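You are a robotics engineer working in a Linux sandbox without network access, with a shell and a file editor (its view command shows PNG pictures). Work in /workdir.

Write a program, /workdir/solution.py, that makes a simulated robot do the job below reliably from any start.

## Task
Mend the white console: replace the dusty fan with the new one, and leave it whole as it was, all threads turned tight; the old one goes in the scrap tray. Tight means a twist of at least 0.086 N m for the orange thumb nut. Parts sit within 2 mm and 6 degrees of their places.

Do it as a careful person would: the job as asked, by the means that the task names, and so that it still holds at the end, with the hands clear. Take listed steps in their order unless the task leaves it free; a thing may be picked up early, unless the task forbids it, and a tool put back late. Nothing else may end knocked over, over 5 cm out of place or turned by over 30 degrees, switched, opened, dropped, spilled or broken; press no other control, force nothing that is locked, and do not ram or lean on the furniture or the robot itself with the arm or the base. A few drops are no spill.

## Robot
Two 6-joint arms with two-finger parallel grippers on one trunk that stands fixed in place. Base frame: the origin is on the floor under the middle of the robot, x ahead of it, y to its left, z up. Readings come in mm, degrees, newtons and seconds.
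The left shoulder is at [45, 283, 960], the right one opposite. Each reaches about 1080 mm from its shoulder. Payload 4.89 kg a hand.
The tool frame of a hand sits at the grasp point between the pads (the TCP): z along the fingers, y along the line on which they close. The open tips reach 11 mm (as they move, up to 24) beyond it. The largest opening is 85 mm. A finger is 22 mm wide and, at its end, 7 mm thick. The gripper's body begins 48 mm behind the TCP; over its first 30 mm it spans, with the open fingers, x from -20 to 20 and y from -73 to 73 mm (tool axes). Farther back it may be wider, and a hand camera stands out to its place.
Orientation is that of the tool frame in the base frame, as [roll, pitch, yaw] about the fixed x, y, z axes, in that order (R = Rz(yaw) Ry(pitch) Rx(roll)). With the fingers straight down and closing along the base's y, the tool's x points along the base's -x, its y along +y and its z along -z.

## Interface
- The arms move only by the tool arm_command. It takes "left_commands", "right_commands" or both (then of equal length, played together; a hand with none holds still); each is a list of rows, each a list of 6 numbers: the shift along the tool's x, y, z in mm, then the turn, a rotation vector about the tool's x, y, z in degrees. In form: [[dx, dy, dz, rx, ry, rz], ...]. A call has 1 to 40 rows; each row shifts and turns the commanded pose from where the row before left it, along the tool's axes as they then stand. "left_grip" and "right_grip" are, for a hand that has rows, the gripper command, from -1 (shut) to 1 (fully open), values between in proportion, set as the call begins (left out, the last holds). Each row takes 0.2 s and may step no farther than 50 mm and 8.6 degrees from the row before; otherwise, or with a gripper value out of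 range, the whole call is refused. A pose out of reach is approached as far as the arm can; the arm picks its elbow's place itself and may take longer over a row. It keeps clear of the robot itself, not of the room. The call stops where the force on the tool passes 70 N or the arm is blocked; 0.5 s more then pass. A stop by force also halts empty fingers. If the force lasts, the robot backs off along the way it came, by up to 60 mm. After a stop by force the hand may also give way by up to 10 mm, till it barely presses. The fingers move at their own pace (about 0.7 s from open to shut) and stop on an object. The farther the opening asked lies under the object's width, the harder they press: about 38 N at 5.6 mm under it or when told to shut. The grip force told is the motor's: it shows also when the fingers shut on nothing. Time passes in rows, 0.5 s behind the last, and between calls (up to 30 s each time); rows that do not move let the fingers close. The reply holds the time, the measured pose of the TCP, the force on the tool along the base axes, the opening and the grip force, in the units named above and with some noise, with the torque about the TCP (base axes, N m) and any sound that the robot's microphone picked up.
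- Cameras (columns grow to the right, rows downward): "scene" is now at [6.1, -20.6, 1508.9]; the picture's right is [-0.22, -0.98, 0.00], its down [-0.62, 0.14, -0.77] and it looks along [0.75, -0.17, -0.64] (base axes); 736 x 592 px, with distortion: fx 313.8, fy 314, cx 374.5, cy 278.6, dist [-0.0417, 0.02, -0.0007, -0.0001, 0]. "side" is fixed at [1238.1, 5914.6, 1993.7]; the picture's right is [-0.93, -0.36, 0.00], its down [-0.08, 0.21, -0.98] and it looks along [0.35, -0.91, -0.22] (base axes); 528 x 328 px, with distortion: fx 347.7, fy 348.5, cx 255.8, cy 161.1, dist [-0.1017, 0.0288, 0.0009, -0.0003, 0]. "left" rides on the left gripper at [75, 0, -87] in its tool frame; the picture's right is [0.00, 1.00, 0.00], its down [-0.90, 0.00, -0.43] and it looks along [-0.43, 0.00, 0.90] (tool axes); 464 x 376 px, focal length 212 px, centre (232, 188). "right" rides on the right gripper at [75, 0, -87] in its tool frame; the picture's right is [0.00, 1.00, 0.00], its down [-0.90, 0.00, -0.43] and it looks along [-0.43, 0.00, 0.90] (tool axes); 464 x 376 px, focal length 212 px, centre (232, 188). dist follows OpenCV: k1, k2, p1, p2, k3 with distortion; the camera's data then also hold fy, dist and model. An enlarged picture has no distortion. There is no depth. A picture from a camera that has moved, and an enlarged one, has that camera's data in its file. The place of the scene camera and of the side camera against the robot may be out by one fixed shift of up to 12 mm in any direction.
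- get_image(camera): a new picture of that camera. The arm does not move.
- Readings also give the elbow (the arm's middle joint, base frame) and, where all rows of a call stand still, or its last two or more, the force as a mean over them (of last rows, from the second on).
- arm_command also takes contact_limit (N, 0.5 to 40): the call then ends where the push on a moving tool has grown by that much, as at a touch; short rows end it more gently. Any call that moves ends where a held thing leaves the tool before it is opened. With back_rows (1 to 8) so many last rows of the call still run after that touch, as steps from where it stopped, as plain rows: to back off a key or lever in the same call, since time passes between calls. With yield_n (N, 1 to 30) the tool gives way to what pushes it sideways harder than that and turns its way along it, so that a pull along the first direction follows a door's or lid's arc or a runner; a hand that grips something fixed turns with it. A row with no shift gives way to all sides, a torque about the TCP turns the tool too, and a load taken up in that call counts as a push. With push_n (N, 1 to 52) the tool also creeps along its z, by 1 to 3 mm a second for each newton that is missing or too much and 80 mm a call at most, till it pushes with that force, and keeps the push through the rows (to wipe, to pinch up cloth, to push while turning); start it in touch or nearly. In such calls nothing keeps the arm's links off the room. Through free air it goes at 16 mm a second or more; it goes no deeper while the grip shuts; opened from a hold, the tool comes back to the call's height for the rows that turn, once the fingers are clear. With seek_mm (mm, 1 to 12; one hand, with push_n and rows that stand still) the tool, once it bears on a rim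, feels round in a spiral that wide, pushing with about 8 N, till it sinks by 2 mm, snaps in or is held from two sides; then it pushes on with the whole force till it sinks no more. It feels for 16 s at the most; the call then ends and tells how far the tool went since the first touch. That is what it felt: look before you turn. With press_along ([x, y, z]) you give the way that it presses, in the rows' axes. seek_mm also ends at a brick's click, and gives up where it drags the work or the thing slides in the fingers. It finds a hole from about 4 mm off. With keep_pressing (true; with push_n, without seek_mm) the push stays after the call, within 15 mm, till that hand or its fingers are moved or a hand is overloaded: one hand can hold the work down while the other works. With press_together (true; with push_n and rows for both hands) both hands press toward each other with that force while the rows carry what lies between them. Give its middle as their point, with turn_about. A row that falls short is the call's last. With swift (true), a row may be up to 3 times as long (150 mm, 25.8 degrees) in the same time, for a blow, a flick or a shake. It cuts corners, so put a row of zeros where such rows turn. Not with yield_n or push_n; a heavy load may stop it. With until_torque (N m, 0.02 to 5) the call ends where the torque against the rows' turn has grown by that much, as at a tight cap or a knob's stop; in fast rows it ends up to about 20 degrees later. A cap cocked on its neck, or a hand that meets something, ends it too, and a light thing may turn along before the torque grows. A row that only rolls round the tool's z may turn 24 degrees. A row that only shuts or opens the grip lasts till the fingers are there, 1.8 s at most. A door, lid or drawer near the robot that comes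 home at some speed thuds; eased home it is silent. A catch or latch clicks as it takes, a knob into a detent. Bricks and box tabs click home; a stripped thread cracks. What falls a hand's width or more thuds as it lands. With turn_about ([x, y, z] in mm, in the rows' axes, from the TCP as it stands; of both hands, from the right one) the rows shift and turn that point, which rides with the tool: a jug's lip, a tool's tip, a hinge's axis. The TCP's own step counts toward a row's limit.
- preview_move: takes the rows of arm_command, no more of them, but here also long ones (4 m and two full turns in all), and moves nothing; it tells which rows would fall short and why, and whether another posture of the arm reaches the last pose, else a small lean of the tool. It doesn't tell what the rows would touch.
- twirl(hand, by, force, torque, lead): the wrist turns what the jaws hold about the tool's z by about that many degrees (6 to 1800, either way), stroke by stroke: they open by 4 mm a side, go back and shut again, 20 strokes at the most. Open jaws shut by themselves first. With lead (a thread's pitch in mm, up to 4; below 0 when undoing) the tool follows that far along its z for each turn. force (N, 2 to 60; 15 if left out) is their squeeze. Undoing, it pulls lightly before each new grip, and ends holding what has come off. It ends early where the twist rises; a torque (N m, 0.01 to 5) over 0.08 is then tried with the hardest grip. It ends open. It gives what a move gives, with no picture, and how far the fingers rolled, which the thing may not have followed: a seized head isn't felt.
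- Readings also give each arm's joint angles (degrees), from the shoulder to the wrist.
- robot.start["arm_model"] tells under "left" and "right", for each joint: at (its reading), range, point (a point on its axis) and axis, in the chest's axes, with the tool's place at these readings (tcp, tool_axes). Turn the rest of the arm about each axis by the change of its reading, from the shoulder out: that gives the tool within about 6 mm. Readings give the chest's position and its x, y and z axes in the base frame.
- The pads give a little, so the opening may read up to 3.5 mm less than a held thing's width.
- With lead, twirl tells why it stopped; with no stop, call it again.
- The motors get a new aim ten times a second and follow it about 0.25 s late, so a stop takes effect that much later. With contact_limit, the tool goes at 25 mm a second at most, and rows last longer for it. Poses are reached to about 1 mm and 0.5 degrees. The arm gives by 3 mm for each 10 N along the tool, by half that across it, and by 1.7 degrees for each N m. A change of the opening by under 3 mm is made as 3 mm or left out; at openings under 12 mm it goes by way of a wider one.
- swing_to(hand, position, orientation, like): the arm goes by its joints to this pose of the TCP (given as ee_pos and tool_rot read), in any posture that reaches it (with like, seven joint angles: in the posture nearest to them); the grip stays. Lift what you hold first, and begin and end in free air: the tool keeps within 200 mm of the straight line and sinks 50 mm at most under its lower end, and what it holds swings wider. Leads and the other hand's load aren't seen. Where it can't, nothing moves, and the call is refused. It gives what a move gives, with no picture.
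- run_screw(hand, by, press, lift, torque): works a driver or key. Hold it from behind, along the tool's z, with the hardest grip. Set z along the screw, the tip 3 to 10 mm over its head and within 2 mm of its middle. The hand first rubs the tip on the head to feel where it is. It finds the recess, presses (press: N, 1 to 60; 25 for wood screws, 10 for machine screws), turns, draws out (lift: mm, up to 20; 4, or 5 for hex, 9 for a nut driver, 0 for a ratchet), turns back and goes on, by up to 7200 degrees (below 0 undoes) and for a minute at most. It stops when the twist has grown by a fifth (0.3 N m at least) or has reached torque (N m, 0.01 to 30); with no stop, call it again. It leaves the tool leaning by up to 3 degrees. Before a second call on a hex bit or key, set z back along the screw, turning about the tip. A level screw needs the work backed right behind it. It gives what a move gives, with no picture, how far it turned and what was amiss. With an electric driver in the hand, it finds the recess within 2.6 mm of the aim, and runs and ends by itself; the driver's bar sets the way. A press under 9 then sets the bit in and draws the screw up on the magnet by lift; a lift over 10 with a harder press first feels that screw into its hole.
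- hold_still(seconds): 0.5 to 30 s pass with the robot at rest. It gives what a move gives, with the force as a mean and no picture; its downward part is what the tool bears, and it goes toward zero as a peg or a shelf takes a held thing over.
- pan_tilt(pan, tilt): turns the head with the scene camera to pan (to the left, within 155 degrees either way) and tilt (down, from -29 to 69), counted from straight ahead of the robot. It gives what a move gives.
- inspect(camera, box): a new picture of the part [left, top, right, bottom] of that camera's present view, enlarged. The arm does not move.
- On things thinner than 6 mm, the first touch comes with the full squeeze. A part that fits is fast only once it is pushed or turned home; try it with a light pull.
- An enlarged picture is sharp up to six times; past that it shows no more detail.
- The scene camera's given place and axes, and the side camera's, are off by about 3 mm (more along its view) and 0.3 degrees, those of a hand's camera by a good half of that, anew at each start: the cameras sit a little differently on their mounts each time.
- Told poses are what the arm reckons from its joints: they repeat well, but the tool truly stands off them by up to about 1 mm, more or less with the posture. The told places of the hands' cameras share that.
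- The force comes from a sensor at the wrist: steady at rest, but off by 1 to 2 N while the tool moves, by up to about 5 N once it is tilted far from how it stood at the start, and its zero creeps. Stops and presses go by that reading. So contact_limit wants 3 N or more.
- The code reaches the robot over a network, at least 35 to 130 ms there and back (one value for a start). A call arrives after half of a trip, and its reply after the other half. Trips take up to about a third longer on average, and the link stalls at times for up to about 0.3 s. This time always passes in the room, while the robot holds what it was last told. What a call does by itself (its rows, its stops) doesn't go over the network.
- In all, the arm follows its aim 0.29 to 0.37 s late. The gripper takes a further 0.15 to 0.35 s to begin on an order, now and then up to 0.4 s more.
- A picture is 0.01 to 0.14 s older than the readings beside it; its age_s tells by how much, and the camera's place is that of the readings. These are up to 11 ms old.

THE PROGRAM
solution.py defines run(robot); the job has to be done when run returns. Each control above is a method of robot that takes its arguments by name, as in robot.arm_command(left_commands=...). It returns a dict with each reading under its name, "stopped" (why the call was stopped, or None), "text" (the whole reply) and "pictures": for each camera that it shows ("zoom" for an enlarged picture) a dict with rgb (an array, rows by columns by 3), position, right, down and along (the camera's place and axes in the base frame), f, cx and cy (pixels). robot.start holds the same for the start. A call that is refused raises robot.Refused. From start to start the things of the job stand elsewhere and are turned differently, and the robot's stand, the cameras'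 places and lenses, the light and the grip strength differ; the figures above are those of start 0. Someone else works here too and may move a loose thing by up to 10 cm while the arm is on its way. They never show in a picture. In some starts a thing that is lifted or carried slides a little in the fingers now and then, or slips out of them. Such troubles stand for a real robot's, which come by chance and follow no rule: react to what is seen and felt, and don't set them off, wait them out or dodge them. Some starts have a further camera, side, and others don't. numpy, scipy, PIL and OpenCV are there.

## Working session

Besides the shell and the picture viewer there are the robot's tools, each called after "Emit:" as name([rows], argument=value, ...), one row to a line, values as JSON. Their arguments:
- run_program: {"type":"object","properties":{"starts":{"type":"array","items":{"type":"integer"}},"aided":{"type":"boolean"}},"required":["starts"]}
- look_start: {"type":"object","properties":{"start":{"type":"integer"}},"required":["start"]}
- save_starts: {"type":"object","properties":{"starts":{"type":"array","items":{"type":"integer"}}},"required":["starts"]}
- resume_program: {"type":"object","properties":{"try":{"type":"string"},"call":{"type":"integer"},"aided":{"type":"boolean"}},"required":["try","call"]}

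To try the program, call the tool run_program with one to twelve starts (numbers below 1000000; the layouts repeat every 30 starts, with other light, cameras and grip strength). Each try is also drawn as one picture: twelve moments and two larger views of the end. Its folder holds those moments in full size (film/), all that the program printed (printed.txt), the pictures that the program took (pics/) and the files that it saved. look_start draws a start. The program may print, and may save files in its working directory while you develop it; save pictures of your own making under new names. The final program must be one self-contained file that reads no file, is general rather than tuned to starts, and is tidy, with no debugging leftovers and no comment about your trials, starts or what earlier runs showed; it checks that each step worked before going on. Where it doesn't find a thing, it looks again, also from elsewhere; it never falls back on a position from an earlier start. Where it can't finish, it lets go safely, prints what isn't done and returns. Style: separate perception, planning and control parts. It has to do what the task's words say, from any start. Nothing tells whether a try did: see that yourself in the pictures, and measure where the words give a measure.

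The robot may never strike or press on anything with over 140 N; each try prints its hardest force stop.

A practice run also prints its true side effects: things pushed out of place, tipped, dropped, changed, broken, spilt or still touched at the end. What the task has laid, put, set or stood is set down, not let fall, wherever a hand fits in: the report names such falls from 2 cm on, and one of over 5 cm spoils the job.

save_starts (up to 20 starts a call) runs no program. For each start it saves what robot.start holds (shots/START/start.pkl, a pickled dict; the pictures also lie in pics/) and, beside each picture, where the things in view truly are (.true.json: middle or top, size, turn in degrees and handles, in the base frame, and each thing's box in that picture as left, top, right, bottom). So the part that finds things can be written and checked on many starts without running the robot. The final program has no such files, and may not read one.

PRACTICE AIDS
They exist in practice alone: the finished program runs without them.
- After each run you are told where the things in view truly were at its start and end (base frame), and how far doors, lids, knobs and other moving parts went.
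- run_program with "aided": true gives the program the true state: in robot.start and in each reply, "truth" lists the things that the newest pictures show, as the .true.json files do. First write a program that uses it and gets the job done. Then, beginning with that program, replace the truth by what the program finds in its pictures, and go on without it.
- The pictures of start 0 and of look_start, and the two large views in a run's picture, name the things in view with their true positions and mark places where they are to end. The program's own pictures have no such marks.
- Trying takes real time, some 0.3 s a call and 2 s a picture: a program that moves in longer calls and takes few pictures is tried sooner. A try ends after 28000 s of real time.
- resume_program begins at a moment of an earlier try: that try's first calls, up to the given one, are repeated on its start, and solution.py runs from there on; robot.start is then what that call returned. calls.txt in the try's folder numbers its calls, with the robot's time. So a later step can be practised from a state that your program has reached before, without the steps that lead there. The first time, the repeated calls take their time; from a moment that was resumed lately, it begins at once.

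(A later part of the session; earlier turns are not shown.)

View /workdir/dev/t.png

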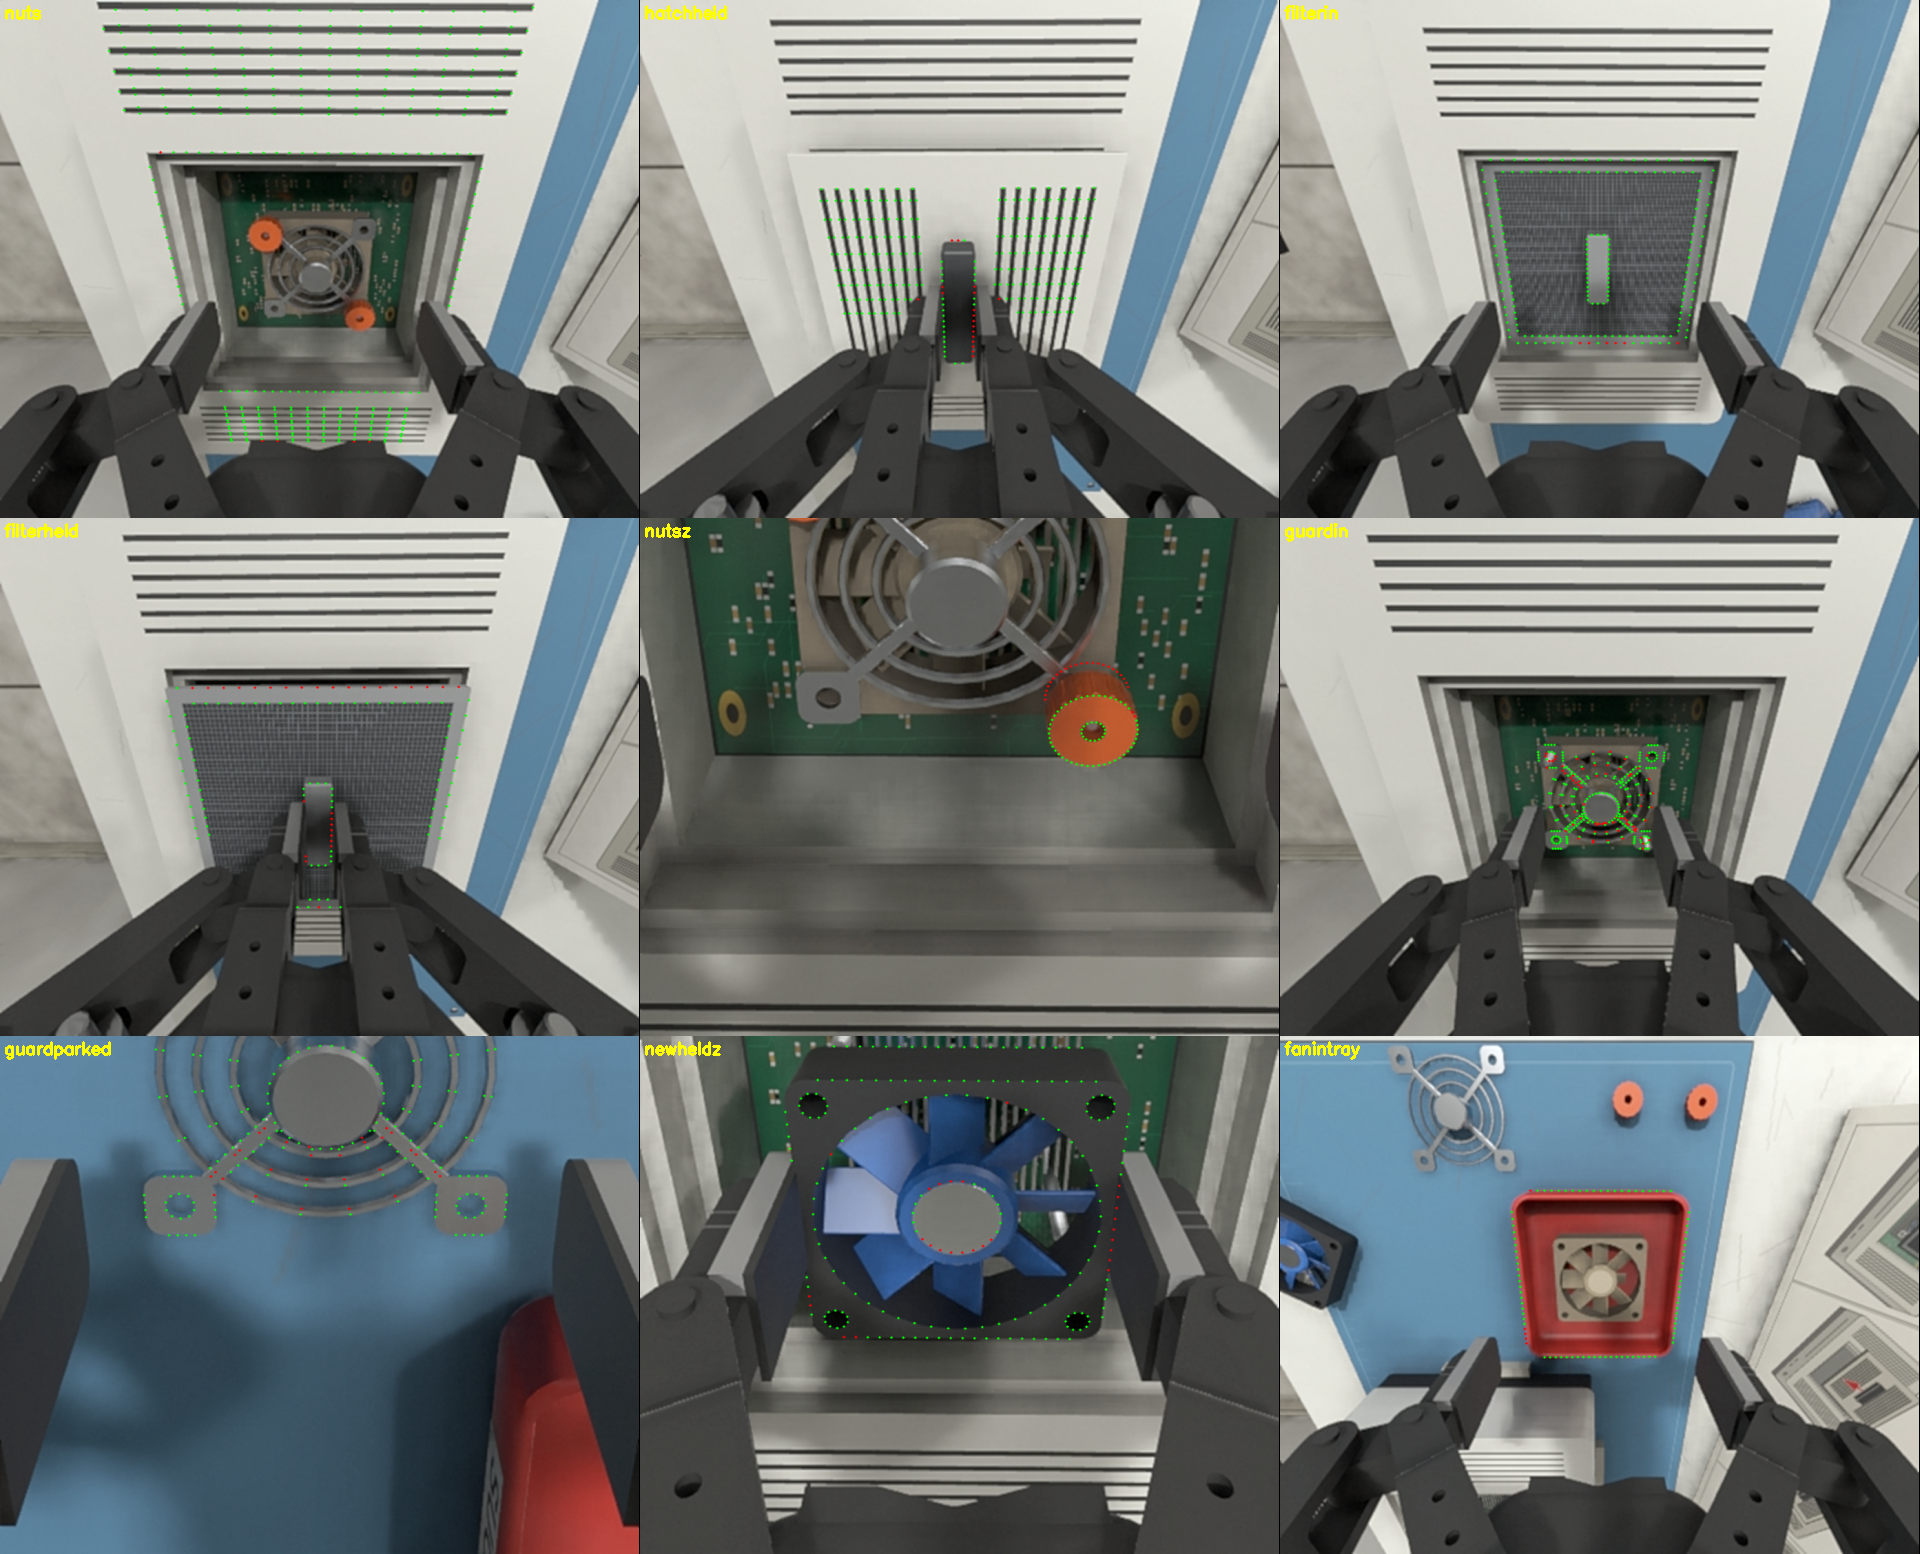

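```bash
cd /workdir && ls && ls runs dev src && cat src/00_head.py src/10_shapes.py
```

```text
dev
pics
runs
shots
solution.py
src
start0
dev:
cal.pkl
g12
g18
geo.py
lib0.py
mont.py
scenes0.png
scenes1.png
scenes2.png
t.png
tv.py

runs:
003_start21
004_start0
005_start0
006_start0
007_start0
008_start0
009_start0
010_start0
011_start12
011_start18
012_start18

src:
00_head.py
10_shapes.py
20_vision.py
"""Replace the dusty fan of the white console.

From the top down the console holds a hatch, a dust filter, two thumb nuts, a wire guard and the fan,
which sits on two studs. The right hand takes these out one by one, lays them on free spots, puts the
old fan in the scrap tray, and builds the stack up again round the new fan.

Lengths are in mm and angles in degrees. A pose is a 4 x 4 matrix in the base frame.
"""
from dataclasses import dataclass, field
from itertools import product

import cv2
import numpy as np
from scipy.spatial.transform import Rotation

UP = np.array([0.0, 0.0, 1.0])


# ======================================================================================================
# Poses
# ======================================================================================================

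def pose(position=(0, 0, 0), yaw=0.0, axes=None):
    result = np.eye(4)
    result[:3, :3] = Rotation.from_euler("z", yaw, degrees=True).as_matrix() if axes is None else axes
    result[:3, 3] = position
    return result


def twist(step):
    """The pose of a shift and a rotation vector, six numbers in all."""
    return pose(step[:3], axes=Rotation.from_rotvec(step[3:], degrees=True).as_matrix())


def untwist(frame):
    return np.r_[frame[:3, 3], Rotation.from_matrix(frame[:3, :3]).as_rotvec(degrees=True)]


def inverse(frame):
    return pose(-frame[:3, :3].T @ frame[:3, 3], axes=frame[:3, :3].T)


def carry(frame, points):
    return np.asarray(points, float) @ frame[:3, :3].T + frame[:3, 3]


def raised(frame, height):
    return pose(frame[:3, 3] + height * UP, axes=frame[:3, :3])


def at_height(frame, z):
    return raised(frame, z - frame[2, 3])


def yaw_of(frame):
    return float(np.degrees(np.arctan2(frame[1, 0], frame[0, 0])))


def tilt_of(frame):
    """How far the frame's z stands from the vertical, up or down."""
    return float(np.degrees(np.arccos(min(1.0, abs(frame[2, 2])))))


def levelled(frame):
    return pose(frame[:3, 3], yaw_of(frame))


def apart(a, b):
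    """The distance of two poses, seen from above."""
    return float(np.linalg.norm(a[:2, 3] - b[:2, 3]))


def wrap(angle, period=360.0):
    return (angle + period / 2) % period - period / 2


def turned_near(frame, yaw, period):
    """The pose, among those that look alike every period degrees, whose yaw is nearest to the given one."""
    return frame @ pose(yaw=period * round(wrap(yaw - yaw_of(frame)) / period))


# ======================================================================================================
# Perception: what the things look like
# ======================================================================================================
# A shape is a set of points on a thing's edges, one row each: position (3), the normal in the plane of
# the edge (3), a sign (1 if the normal points to the brighter side, -1 to the darker, 0 if unknown) and
# a side (1 if the edge shows only where its normal points toward the camera, -1 only away from it).

def edge(start, end, z, sign=0, spacing=3.0):
    """A straight edge. Its normal points to the right of the way from start to end."""
    start, end = np.array(start, float), np.array(end, float)
    length = np.linalg.norm(end - start)
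    count = max(1, round(length / spacing))
    way = (end - start) / length
    xy = start + np.outer((np.arange(count) + 0.5) / count * length, way)
    return np.c_[xy, np.tile([z, way[1], -way[0], 0.0, sign, 0], (count, 1))]


def box(centre, half, z, sign=0, spacing=3.0, corner=0.0):
    """The four sides of a rectangle, less its corners, with the normals outward."""
    (x, y), (a, b) = centre, half
    c, d = a - corner, b - corner
    return np.vstack([edge((x - c, y - b), (x + c, y - b), z, sign, spacing),
                      edge((x + a, y - d), (x + a, y + d), z, sign, spacing),
                      edge((x + c, y + b), (x - c, y + b), z, sign, spacing),
                      edge((x - a, y + d), (x - a, y - d), z, sign, spacing)])


def circle(centre, radius, z, sign=0, count=24):
    angle = (np.arange(count) + 0.5) * 2 * np.pi / count
    normal = np.c_[np.cos(angle), np.sin(angle)]
    return np.c_[centre + radius * normal, np.full(count, z), normal, np.tile([0, sign, 0], (count, 1))]


def spun(shape, *angles):
    """Copies of a shape, turned about its z."""
    turns = [pose(yaw=angle) for angle in angles]
    return np.vstack([np.c_[carry(t, shape[:, :3]), carry(t, shape[:, 3:6]), shape[:, 6:]] for t in turns])


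def lifted(shape, height):
    return shape + [0, 0, height, 0, 0, 0, 0, 0]


def near_side(shape):
    return shape + [0, 0, 0, 0, 0, 0, 0, 1]


def far_side(shape):
    return shape - [0, 0, 0, 0, 0, 0, 0, 1]


@dataclass(eq=False)
class Kind:
    """A sort of thing. Its frame sits in the middle of its underside."""
    shape: np.ndarray
    half: tuple             # half of its length and of its width
    face: float             # the height of the face that holds most of the shape
    height: float
    period: float           # it looks the same after a turn by this much
    grain: float = 1.0      # the size of a pixel in a search for it
    channel: tuple = (0.3, 0.5, 0.2)    # the mix of red, green and blue to which the signs apply
    grip_width: float = 0.0
    grip_floor: float = 0.0             # the height down to which the finger tips may reach

    @property
    def radius(self):
        return float(np.hypot(*self.half))


STUD_PITCH = 25.0           # the studs stand this far from the middle along both of the console's axes
QUARTERS = (0, 90, 180, 270)

CONSOLE_VENTS = spun(np.vstack([box((80 + 6 * i, 0), (1.0, 70), 0, 1, 10, 0.5) for i in range(6)]), 0, 180)
HATCH_VENTS = spun(np.vstack([box((0, 18 + 6 * i), (52, 1.2), 6, 1, 8, 0.7) for i in range(7)]), 0, 180)
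HATCH_SHAPE = np.vstack([HATCH_VENTS, far_side(box((0, 0), (29.6, 6.7), 17, 1, 3, 3)),
                         near_side(box((0, 0), (30, 7), 6.5, 1, 3, 3))])
FILTER_SHAPE = np.vstack([box((0, 0), (53.5, 53.5), 6, 1, 5, 2), box((0, 0), (59.5, 59.5), 6, 0, 6, 2),
                          box((0, 0), (22, 6), 14, -1, 3, 1)])
FAN_SHAPE = np.vstack([box((0, 0), (30, 30), 15, 0, 2.5, 5), circle((0, 0), 27.3, 15, 0, 48),
                       spun(circle((25, 25), 2.45, 15, 1, 10), *QUARTERS), circle((0, 0), 8.5, 13.5, 0, 24),
                       near_side(box((0, 0), (30, 30), 0, 0, 2.5, 5))])
GUARD_SHAPE = np.vstack([spun(np.vstack([box((25, 25), (6, 6), 2, 0, 1.5, 3), circle((25, 25), 2.5, 2, 0, 10)]),
                              *QUARTERS),
                         spun(np.vstack([edge((12, 1.5), (27, 1.5), 2, 0, 2), edge((12, -1.5), (27, -1.5), 2, 0, 2)]),
                              45, 135, 225, 315),
                         *[circle((0, 0), r + side, 1.2, 0, 20) for r in (15, 21, 27) for side in (-0.6, 0.6)],
                         circle((0, 0), 9, 10, 0, 32)])
NUT_SHAPE = np.vstack([circle((0, 0), 7.9, 10, -1, 48), circle((0, 0), 2.1, 10, 1, 16),
                       near_side(circle((0, 0), 7.9, 0, -1, 48))])
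TRAY_SHAPE = box((0, 0), (57.5, 52.5), 25, -1, 4, 10)

HATCH = Kind(HATCH_SHAPE, (65, 65), 6, 18, 180, grip_width=14, grip_floor=6)
FILTER = Kind(FILTER_SHAPE, (59.5, 59.5), 6, 14, 180, grip_width=12, grip_floor=6)
GUARD = Kind(GUARD_SHAPE, (31, 31), 2, 10, 90, grain=0.6, grip_width=18, grip_floor=2)
FAN = Kind(FAN_SHAPE, (30, 30), 15, 15, 90, grain=0.8, grip_width=60, grip_floor=2)
NUT = Kind(NUT_SHAPE, (8, 8), 10, 10, 360, grain=0.6, channel=(1.0, -0.4, -0.6), grip_width=16, grip_floor=0.5)
TRAY = Kind(TRAY_SHAPE, (57.5, 52.5), 25, 25, 180, grain=1.5, channel=(1.0, -0.6, -0.4))

# The console's frame sits in the middle of its top, with x along its length. Heights count from there.
CONSOLE = Kind(np.vstack([CONSOLE_VENTS, box((0, 0), (65.5, 65.5), 0, 1, 5, 3)]), (125, 90), 0, 0, 180)
CLOSED_CONSOLE = Kind(np.vstack([CONSOLE_VENTS, lifted(HATCH_SHAPE, -6)]), (125, 90), 0, 12, 180)
HATCH_SEAT, FILTER_SEAT, NUT_SEAT, GUARD_SEAT, FAN_SEAT = -6.0, -18.0, -25.0, -27.0, -42.0
STUD_TOP, BOARD_TOP, BENCH_TOP = -17.0, -68.0, -78.0
TRAY_FLOOR = 4.0


def tip_reach(opening):
    """How far the finger tips stand out beyond the TCP."""
    return float(np.interp(opening, [0, 14, 26, 40, 60, 70, 85], [24.2, 24.4, 23.8, 22.2, 18.8, 16.1, 11.0]))


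def gripper_boxes(opening):
    """The hand as boxes in the tool frame, each with its low and its high corner."""
    inner, tip = opening / 2, tip_reach(opening)
    finger = [[(-11.5, inner, tip - 39), (11.5, inner + 8, tip)],
              [(-8, inner + 6, tip - 50), (8, inner + 15, tip - 14)],
              [(-14, inner + 5, tip - 55), (14, inner + 26, tip - 31)],
              [(-20, min(inner + 2, 30), -75), (20, min(inner + 40, 73), tip - 42)]]
    other = [[(low[0], -high[1], low[2]), (high[0], -low[1], high[2])] for low, high in finger]
    return np.array(finger + other + [[(-30, -42, -150), (30, 42, -62)]], float)
```

```bash
cd /workdir && cat src/20_vision.py && cat dev/tv.py dev/geo.py
```

```text
# ======================================================================================================
# Perception: pictures and fits
# ======================================================================================================

def camera_pose(picture):
    axes = np.column_stack([picture["right"], picture["down"], picture["along"]])
    return pose(picture["position"], axes=Rotation.from_matrix(axes).as_matrix())


def ray_hits_boxes(eye, points, boxes):
    """Which of the points lie behind one of the boxes, seen from the eye."""
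    way = points - eye
    way[np.abs(way) < 1e-9] = 1e-9
    hit = np.zeros(points.shape[:-1], bool)
    for low, high in boxes:
        a, b = (low - eye) / way, (high - eye) / way
        enter, leave = np.minimum(a, b).max(-1), np.maximum(a, b).min(-1)
        hit |= (enter < leave) & (enter < 1) & (leave > 0)
    return hit


class View:
    """A picture with its camera's pose. For a hand's camera, also where the hand stands in its way."""

    def __init__(self, picture, camera=None, tool=None, opening=85.0):
        self.rgb = np.asarray(picture["rgb"], np.float32)
        self.camera = camera_pose(picture) if camera is None else camera
        self.focal = np.array([picture["f"], picture.get("fy", picture["f"])], float)
        self.centre = np.array([picture["cx"], picture["cy"]], float) - 0.5
        self.dist = picture.get("dist")
        self.tool, self.opening = tool, opening
        self.screens = []   # further things in the way, as a pose and boxes in it

    def project(self, points):
        local = carry(inverse(self.camera), points)
        x, y = np.moveaxis(local[..., :2] / np.maximum(local[..., 2:], 1e-3), -1, 0)
        if self.dist is not None:
            k1, k2, p1, p2, k3 = self.dist
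            r = np.minimum(x * x + y * y, 4.0)
            gain = 1 + r * (k1 + r * (k2 + r * k3))
            x, y = x * gain + 2 * p1 * x * y + p2 * (r + 2 * x * x), y * gain + p1 * (r + 2 * y * y) + 2 * p2 * x * y
        return np.stack([x, y], -1) * self.focal + self.centre

    def pixels_per_mm(self, point):
        return self.focal[0] / max(carry(inverse(self.camera), point)[2], 1.0)

    def shows(self, points, margin=2):
        pixels = self.project(points)
        seen = ((pixels >= margin) & (pixels <= np.array(self.rgb.shape[1::-1]) - 1 - margin)).all(-1)
        hand = [] if self.tool is None else [(self.tool, gripper_boxes(self.opening))]
        for frame, boxes in hand + self.screens:
            back = inverse(frame)
            seen &= ~ray_hits_boxes(carry(back, self.camera[:3, 3]), carry(back, points), boxes)
        return seen

    def sample(self, pixels):
        pixels = np.clip(pixels, -1e4, 1e4).astype(np.float32)
        return cv2.remap(self.rgb, pixels[..., 0], pixels[..., 1], cv2.INTER_LINEAR, borderMode=cv2.BORDER_REPLICATE)

    def colours(self, points):
        """The colours of those of the points that are in sight."""
        return self.sample(self.project(points)[None])[0][self.shows(points)]

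    def from_above(self, plane, half, grain):
        """The plane as a square picture, rows along its y and columns along its x, and where that is in sight."""
        steps = np.arange(-round(half / grain), round(half / grain) + 1) * grain
        points = carry(plane, np.stack([*np.meshgrid(steps, steps), np.zeros((len(steps),) * 2)], -1))
        stride = max(1, len(steps) // 100)
        seen = self.shows(points[::stride, ::stride]).astype(np.uint8)
        seen = cv2.erode(cv2.resize(seen, points.shape[:2], interpolation=cv2.INTER_NEAREST), np.ones((3, 3)))
        return self.sample(self.project(points)), seen > 0


def search(view, kind, plane, reach, yaws, count=3):
    """The poses on a plane, within reach of its origin, at which the picture's edges run most like the kind's."""
    shape = kind.shape[np.abs(kind.shape[:, 2] - kind.face) < 2]
    shape = shape[np.unique(np.linspace(0, len(shape) - 1, 160).astype(int))]
    grain = max(kind.grain, 0.5 / view.pixels_per_mm(plane[:3, 3]))
    rim = int(np.linalg.norm(shape[:, :2], axis=1).max() / grain) + 2
    image, seen = view.from_above(plane @ pose((0, 0, kind.face)), reach + rim * grain, grain)
    image = cv2.GaussianBlur(16 * np.sqrt(image), (0, 0), 0.8)
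    dx, dy = cv2.Sobel(image, cv2.CV_32F, 1, 0) / 8, cv2.Sobel(image, cv2.CV_32F, 0, 1) / 8
    channel = np.array(kind.channel, np.float32)
    gx, gy = dx @ channel, dy @ channel
    xx, xy, yy = (dx * dx).mean(-1), (dx * dy).mean(-1), (dy * dy).mean(-1)
    likeness = {}
    for index, angle in enumerate(np.arange(16) * np.pi / 8):
        c, s = np.cos(angle), np.sin(angle)
        likeness[1, index] = np.maximum((c * gx + s * gy) / np.sqrt(gx * gx + gy * gy + 4), 0) ** 3
        likeness[0, index] = ((c * c * xx + 2 * c * s * xy + s * s * yy) / (xx + yy + 4)) ** 3
    likeness = {key: np.where(seen, value, 0.2).astype(np.float32) for key, value in likeness.items()}
    size = image.shape[0] - 2 * rim
    best, best_yaw = np.full((size, size), -1.0, np.float32), np.zeros((size, size))
    for yaw in yaws:
        score = np.zeros((size, size), np.float32)
        for x, y, _, nx, ny, _, sign, _ in spun(shape, yaw):
            index = round(np.arctan2(ny, nx) * 8 / np.pi + (8 if sign < 0 else 0)) % 16
            row, column = rim + round(y / grain), rim + round(x / grain)
            score += likeness[int(sign != 0), index][row:row + size, column:column + size]
        best_yaw[score > best] = yaw
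        best = np.maximum(best, score)
    found = []
    for _ in range(count):
        row, column = np.unravel_index(best.argmax(), best.shape)
        if best[row, column] < 0:
            break
        x, y = (np.array([column, row]) - (size - 1) / 2) * grain
        found.append(plane @ pose((x, y, 0), best_yaw[row, column]))
        cv2.circle(best, (int(column), int(row)), int(4 / grain), -1.0, -1)
    return found


def match_edges(view, kind, place, span):
    """For each point of the shape in sight, the nearest strong edge of the picture within span mm across it.

    Gives the points, the edges' pixels, the normals in the picture and weights that are 0 where none is found.
    """
    points, normals = carry(place, kind.shape[:, :3]), kind.shape[:, 3:6] @ place[:3, :3].T
    facing = ((view.camera[:3, 3] - points) * normals).sum(1)
    seen = view.shows(points, margin=4) & (facing * kind.shape[:, 7] >= 0)
    points, normals, signs = points[seen], normals[seen], kind.shape[seen, 6:7]
    if not len(points):
        return kind.shape[seen, :3], np.zeros((0, 2)), np.zeros((0, 2)), np.zeros(0)
    pixels = view.project(points)
    along = view.project(points + 0.1 * np.cross(place[:3, 2], normals)) - pixels
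    along /= np.linalg.norm(along, axis=1, keepdims=True)
    across = along[:, ::-1] * [1, -1]
    across *= np.sign(((view.project(points + 0.1 * normals) - pixels) * across).sum(1, keepdims=True))
    reach = max(span * view.pixels_per_mm(place[:3, 3]), 1.5)
    offsets = np.arange(-np.ceil(2 * reach) - 4, np.ceil(2 * reach) + 5) / 2
    line = pixels[:, None] + offsets[:, None] * across[:, None]
    profile = sum(view.sample(line + side * along[:, None]) for side in (-1.2, 0, 1.2)) / 3
    slope = cv2.GaussianBlur(np.gradient(profile, 0.5, axis=1), (7, 1), 1.2)
    strength = np.where(signs == 0, np.sqrt((slope ** 2).mean(-1)), signs * (slope @ np.array(kind.channel)))
    middle = strength[:, 1:-1]
    peak = (middle >= strength[:, :-2]) & (middle > strength[:, 2:]) & (np.abs(offsets[1:-1]) <= reach)
    merit = np.where(peak, np.sqrt(np.maximum(middle, 0)) * np.exp(-(offsets[1:-1] / reach) ** 2), 0)
    rows, index = np.arange(len(points)), merit.argmax(1) + 1
    before, top, after = (strength[rows, index + k] for k in (-1, 0, 1))
    offset = offsets[index] + 0.25 * (before - after) / np.minimum(before - 2 * top + after, -1e-6)
    contrast = top / (1.0 + 0.015 * profile[rows, index].mean(-1))
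    weights = np.where(merit.max(1) > 0, np.clip(contrast - 0.6, 0, 2) / 2, 0)
    return kind.shape[seen, :3], pixels + np.clip(offset, -reach, reach)[:, None] * across, across, weights


def solve(misfit, state, slack, rounds=3):
    """Robust least squares. misfit gives residuals and weights; slack is how far each unknown may stray from 0."""
    for _ in range(rounds):
        residual, weights = misfit(state)
        if weights.sum() < 5:
            break
        jacobian = np.column_stack([(misfit(state + 1e-3 * unit)[0] - residual) / 1e-3 for unit in np.eye(len(state))])
        scale = max(1.5 * np.median(np.abs(residual[weights > 0])), 0.25)
        weights = weights * np.maximum(1 - (residual / (3.5 * scale)) ** 2, 0) ** 2 / (2 * scale) ** 2
        normal = jacobian.T @ (weights[:, None] * jacobian) + np.diag(1 / slack ** 2)
        state = state - np.linalg.solve(normal, jacobian.T @ (weights * residual) + state / slack ** 2)
    return state


def edge_misfit(views, matches, place):
    residuals = [((view.project(carry(place, points)) - pixels) * across).sum(1)
                 for view, (points, pixels, across, _) in zip(views, matches)]
    return np.concatenate(residuals), np.concatenate([match[3] for match in matches])


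@dataclass
class Fit:
    place: np.ndarray
    quality: float      # the share of the points in sight that lie on an edge
    seen: float         # the share of the points that are in sight


LYING = np.array([10, 10, 0.05, 0.05, 0.05, 10])    # the slack of a thing on a known face
FREE = np.array([10, 10, 5.0, 5.0, 5.0, 10])


def fit(views, kind, guess, slack, spans=(2.0, 1.4, 1.0, 0.7, 0.5)):
    """Draws a guessed pose onto the edges in the pictures."""
    state = np.zeros(6)
    for span in spans:
        matches = [match_edges(view, kind, guess @ twist(state), span) for view in views]
        state = solve(lambda s: edge_misfit(views, matches, guess @ twist(s)), state, slack)
    place = guess @ twist(state)
    residual, weights = edge_misfit(views, matches, place)
    near = max(0.7, 0.25 * views[0].pixels_per_mm(place[:3, 3]))
    quality = (np.minimum(2 * weights, 1) * (np.abs(residual) < near)).sum() / max(len(weights), 1)
    return Fit(place, float(quality), len(weights) / len(views) / len(kind.shape))


def calibrate(views, places, top):
    """The error of the camera's told pose, as a pose in the camera's frame, and the console's true pose.

    The views show the closed console at different turns of the wrist, places are its poses as each view
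    has them, and top is the height of its top as felt by the fingers.
    """
    told = [view.camera for view in views]
    console = at_height(levelled(places[0]), top)
    slack = np.array([3, 3, 3, 0.25, 0.25, 0.25, 10, 10, 0.02, 0.1, 0.1, 5])

    def placed(state):
        for view, camera in zip(views, told):
            view.camera = camera @ twist(state[:6])
        return console @ twist(state[6:])

    matches = [match_edges(view, CLOSED_CONSOLE, place, 0.6) for view, place in zip(views, places)]
    state = solve(lambda s: edge_misfit(views, matches, placed(s)), np.zeros(12), slack, rounds=15)
    return twist(state[:6]), placed(state)


def locate(view, kind, guess, reach, swing, slack, count=3, heights=(0,)):
    """Fits of a thing that lies within reach and swing of a guess, at one of these heights over it, best first."""
    step = min(np.degrees(1.6 * kind.grain / kind.radius), 6.0) * 1.3
    yaws = [0.0] if kind is NUT else np.arange(-int(swing / step + 0.5), int(swing / step + 0.5) + 1) * step
    fits = [fit([view], kind, start, slack) for height in heights
            for start in search(view, kind, raised(guess, height), reach, yaws, count)]
    return sorted(fits, key=lambda f: -f.quality * min(1.0, f.seen / 0.4))


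import sys,time; sys.path.insert(0,'dev')
exec(''.join(open(f'src/{n}.py').read() for n in ('00_head','10_shapes','20_vision')))
from geo import pk; from mont import mont
np.set_printoptions(precision=2,suppress=True,linewidth=170)
def V(tag,d='g18',corr=np.eye(4)):
    p=pk(tag,d); return View(p,camera_pose(p)@corr,pose(p['tcp'],axes=p['R']),p['w'])
def overlay(v,kind,place,k=2):
    im=cv2.resize(np.clip(255*(v.rgb[:,:,::-1]/255)**.8,0,255).astype(np.uint8),None,fx=k,fy=k,interpolation=cv2.INTER_CUBIC)
    pts,px,ac,w=match_edges(v,kind,place,0.5); pr=v.project(carry(place,pts))
    for a,b,n,ww in zip(pr,px,ac,w):
        good=ww>0 and abs((a-b)@n)<max(.7,.25*v.pixels_per_mm(place[:3,3]))
        cv2.circle(im,tuple(((a+.5)*k*16-8).astype(int)),20,(0,255,0) if good else (0,0,255),-1,cv2.LINE_AA,4)
    return im
def S(T): return '%s yaw %.2f tilt %.2f'%(T[:3,3],yaw_of(T),tilt_of(T))
import numpy as np, cv2, json, pickle, glob
def load(png):
    d=json.load(open(png[:-4]+'.json')); d={k:(np.array(v,float) if isinstance(v,list) else v) for k,v in d.items()}
    d['rgb']=cv2.imread(png)[:,:,::-1].copy(); return d
def project(p,X):
    M=np.array([p['right'],p['down'],p['along']]); c=(X-p['position'])@M.T
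    x,y=c[...,0]/c[...,2],c[...,1]/c[...,2]
    if 'dist' in p:
        k1,k2,p1,p2,k3=p['dist']; r=x*x+y*y; g=1+k1*r+k2*r*r+k3*r**3
        x,y=x*g+2*p1*x*y+p2*(r+2*x*x),y*g+p1*(r+2*y*y)+2*p2*x*y
    return np.stack([p['f']*x+p['cx'],p.get('fy',p['f'])*y+p['cy']],-1),c[...,2]
def ortho(p,c,yaw,z,ur,vr,res):
    u=np.array([np.cos(np.radians(yaw)),np.sin(np.radians(yaw)),0]); v=np.array([-u[1],u[0],0])
    U,V=np.meshgrid(np.arange(ur[0],ur[1],res),np.arange(vr[1],vr[0],-res))
    X=np.array([c[0],c[1],z])+U[...,None]*u+V[...,None]*v
    uv,d=project(p,X); uv[d<=0]=-1
    return cv2.remap(p['rgb'],(uv[...,0]-.5).astype(np.float32),(uv[...,1]-.5).astype(np.float32),cv2.INTER_LINEAR)
def truth(s):
    T={}
    for f in glob.glob(f'shots/{s}/pics/*.true.json'):
        for t in json.load(open(f))['things']: T[t['name']]=t
    return T
def grid(im,ur,vr,res,step,col=(0,255,255)):
    im=im.copy()
    for U in np.arange(np.ceil(ur[0]/step)*step,ur[1],step):
        x=int(round((U-ur[0])/res)); cv2.line(im,(x,0),(x,8),col); cv2.putText(im,'%g'%U,(x-10,20),0,0.35,col)
        for V in np.arange(np.ceil(vr[0]/step)*step,vr[1],step): cv2.circle(im,(x,int(round((vr[1]-V)/res))),1,col,-1)
    for V in np.arange(np.ceil(vr[0]/step)*step,vr[1],step):
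        y=int(round((vr[1]-V)/res)); cv2.putText(im,'%g'%V,(2,y+4),0,0.35,col)
    return im
def pk(tag,d='g18'):
    p,t,R,w=pickle.load(open(f'dev/{d}/z_{tag}.pkl','rb')); p=dict(p); p['tcp']=t; p['R']=R; p['w']=w; return p
```

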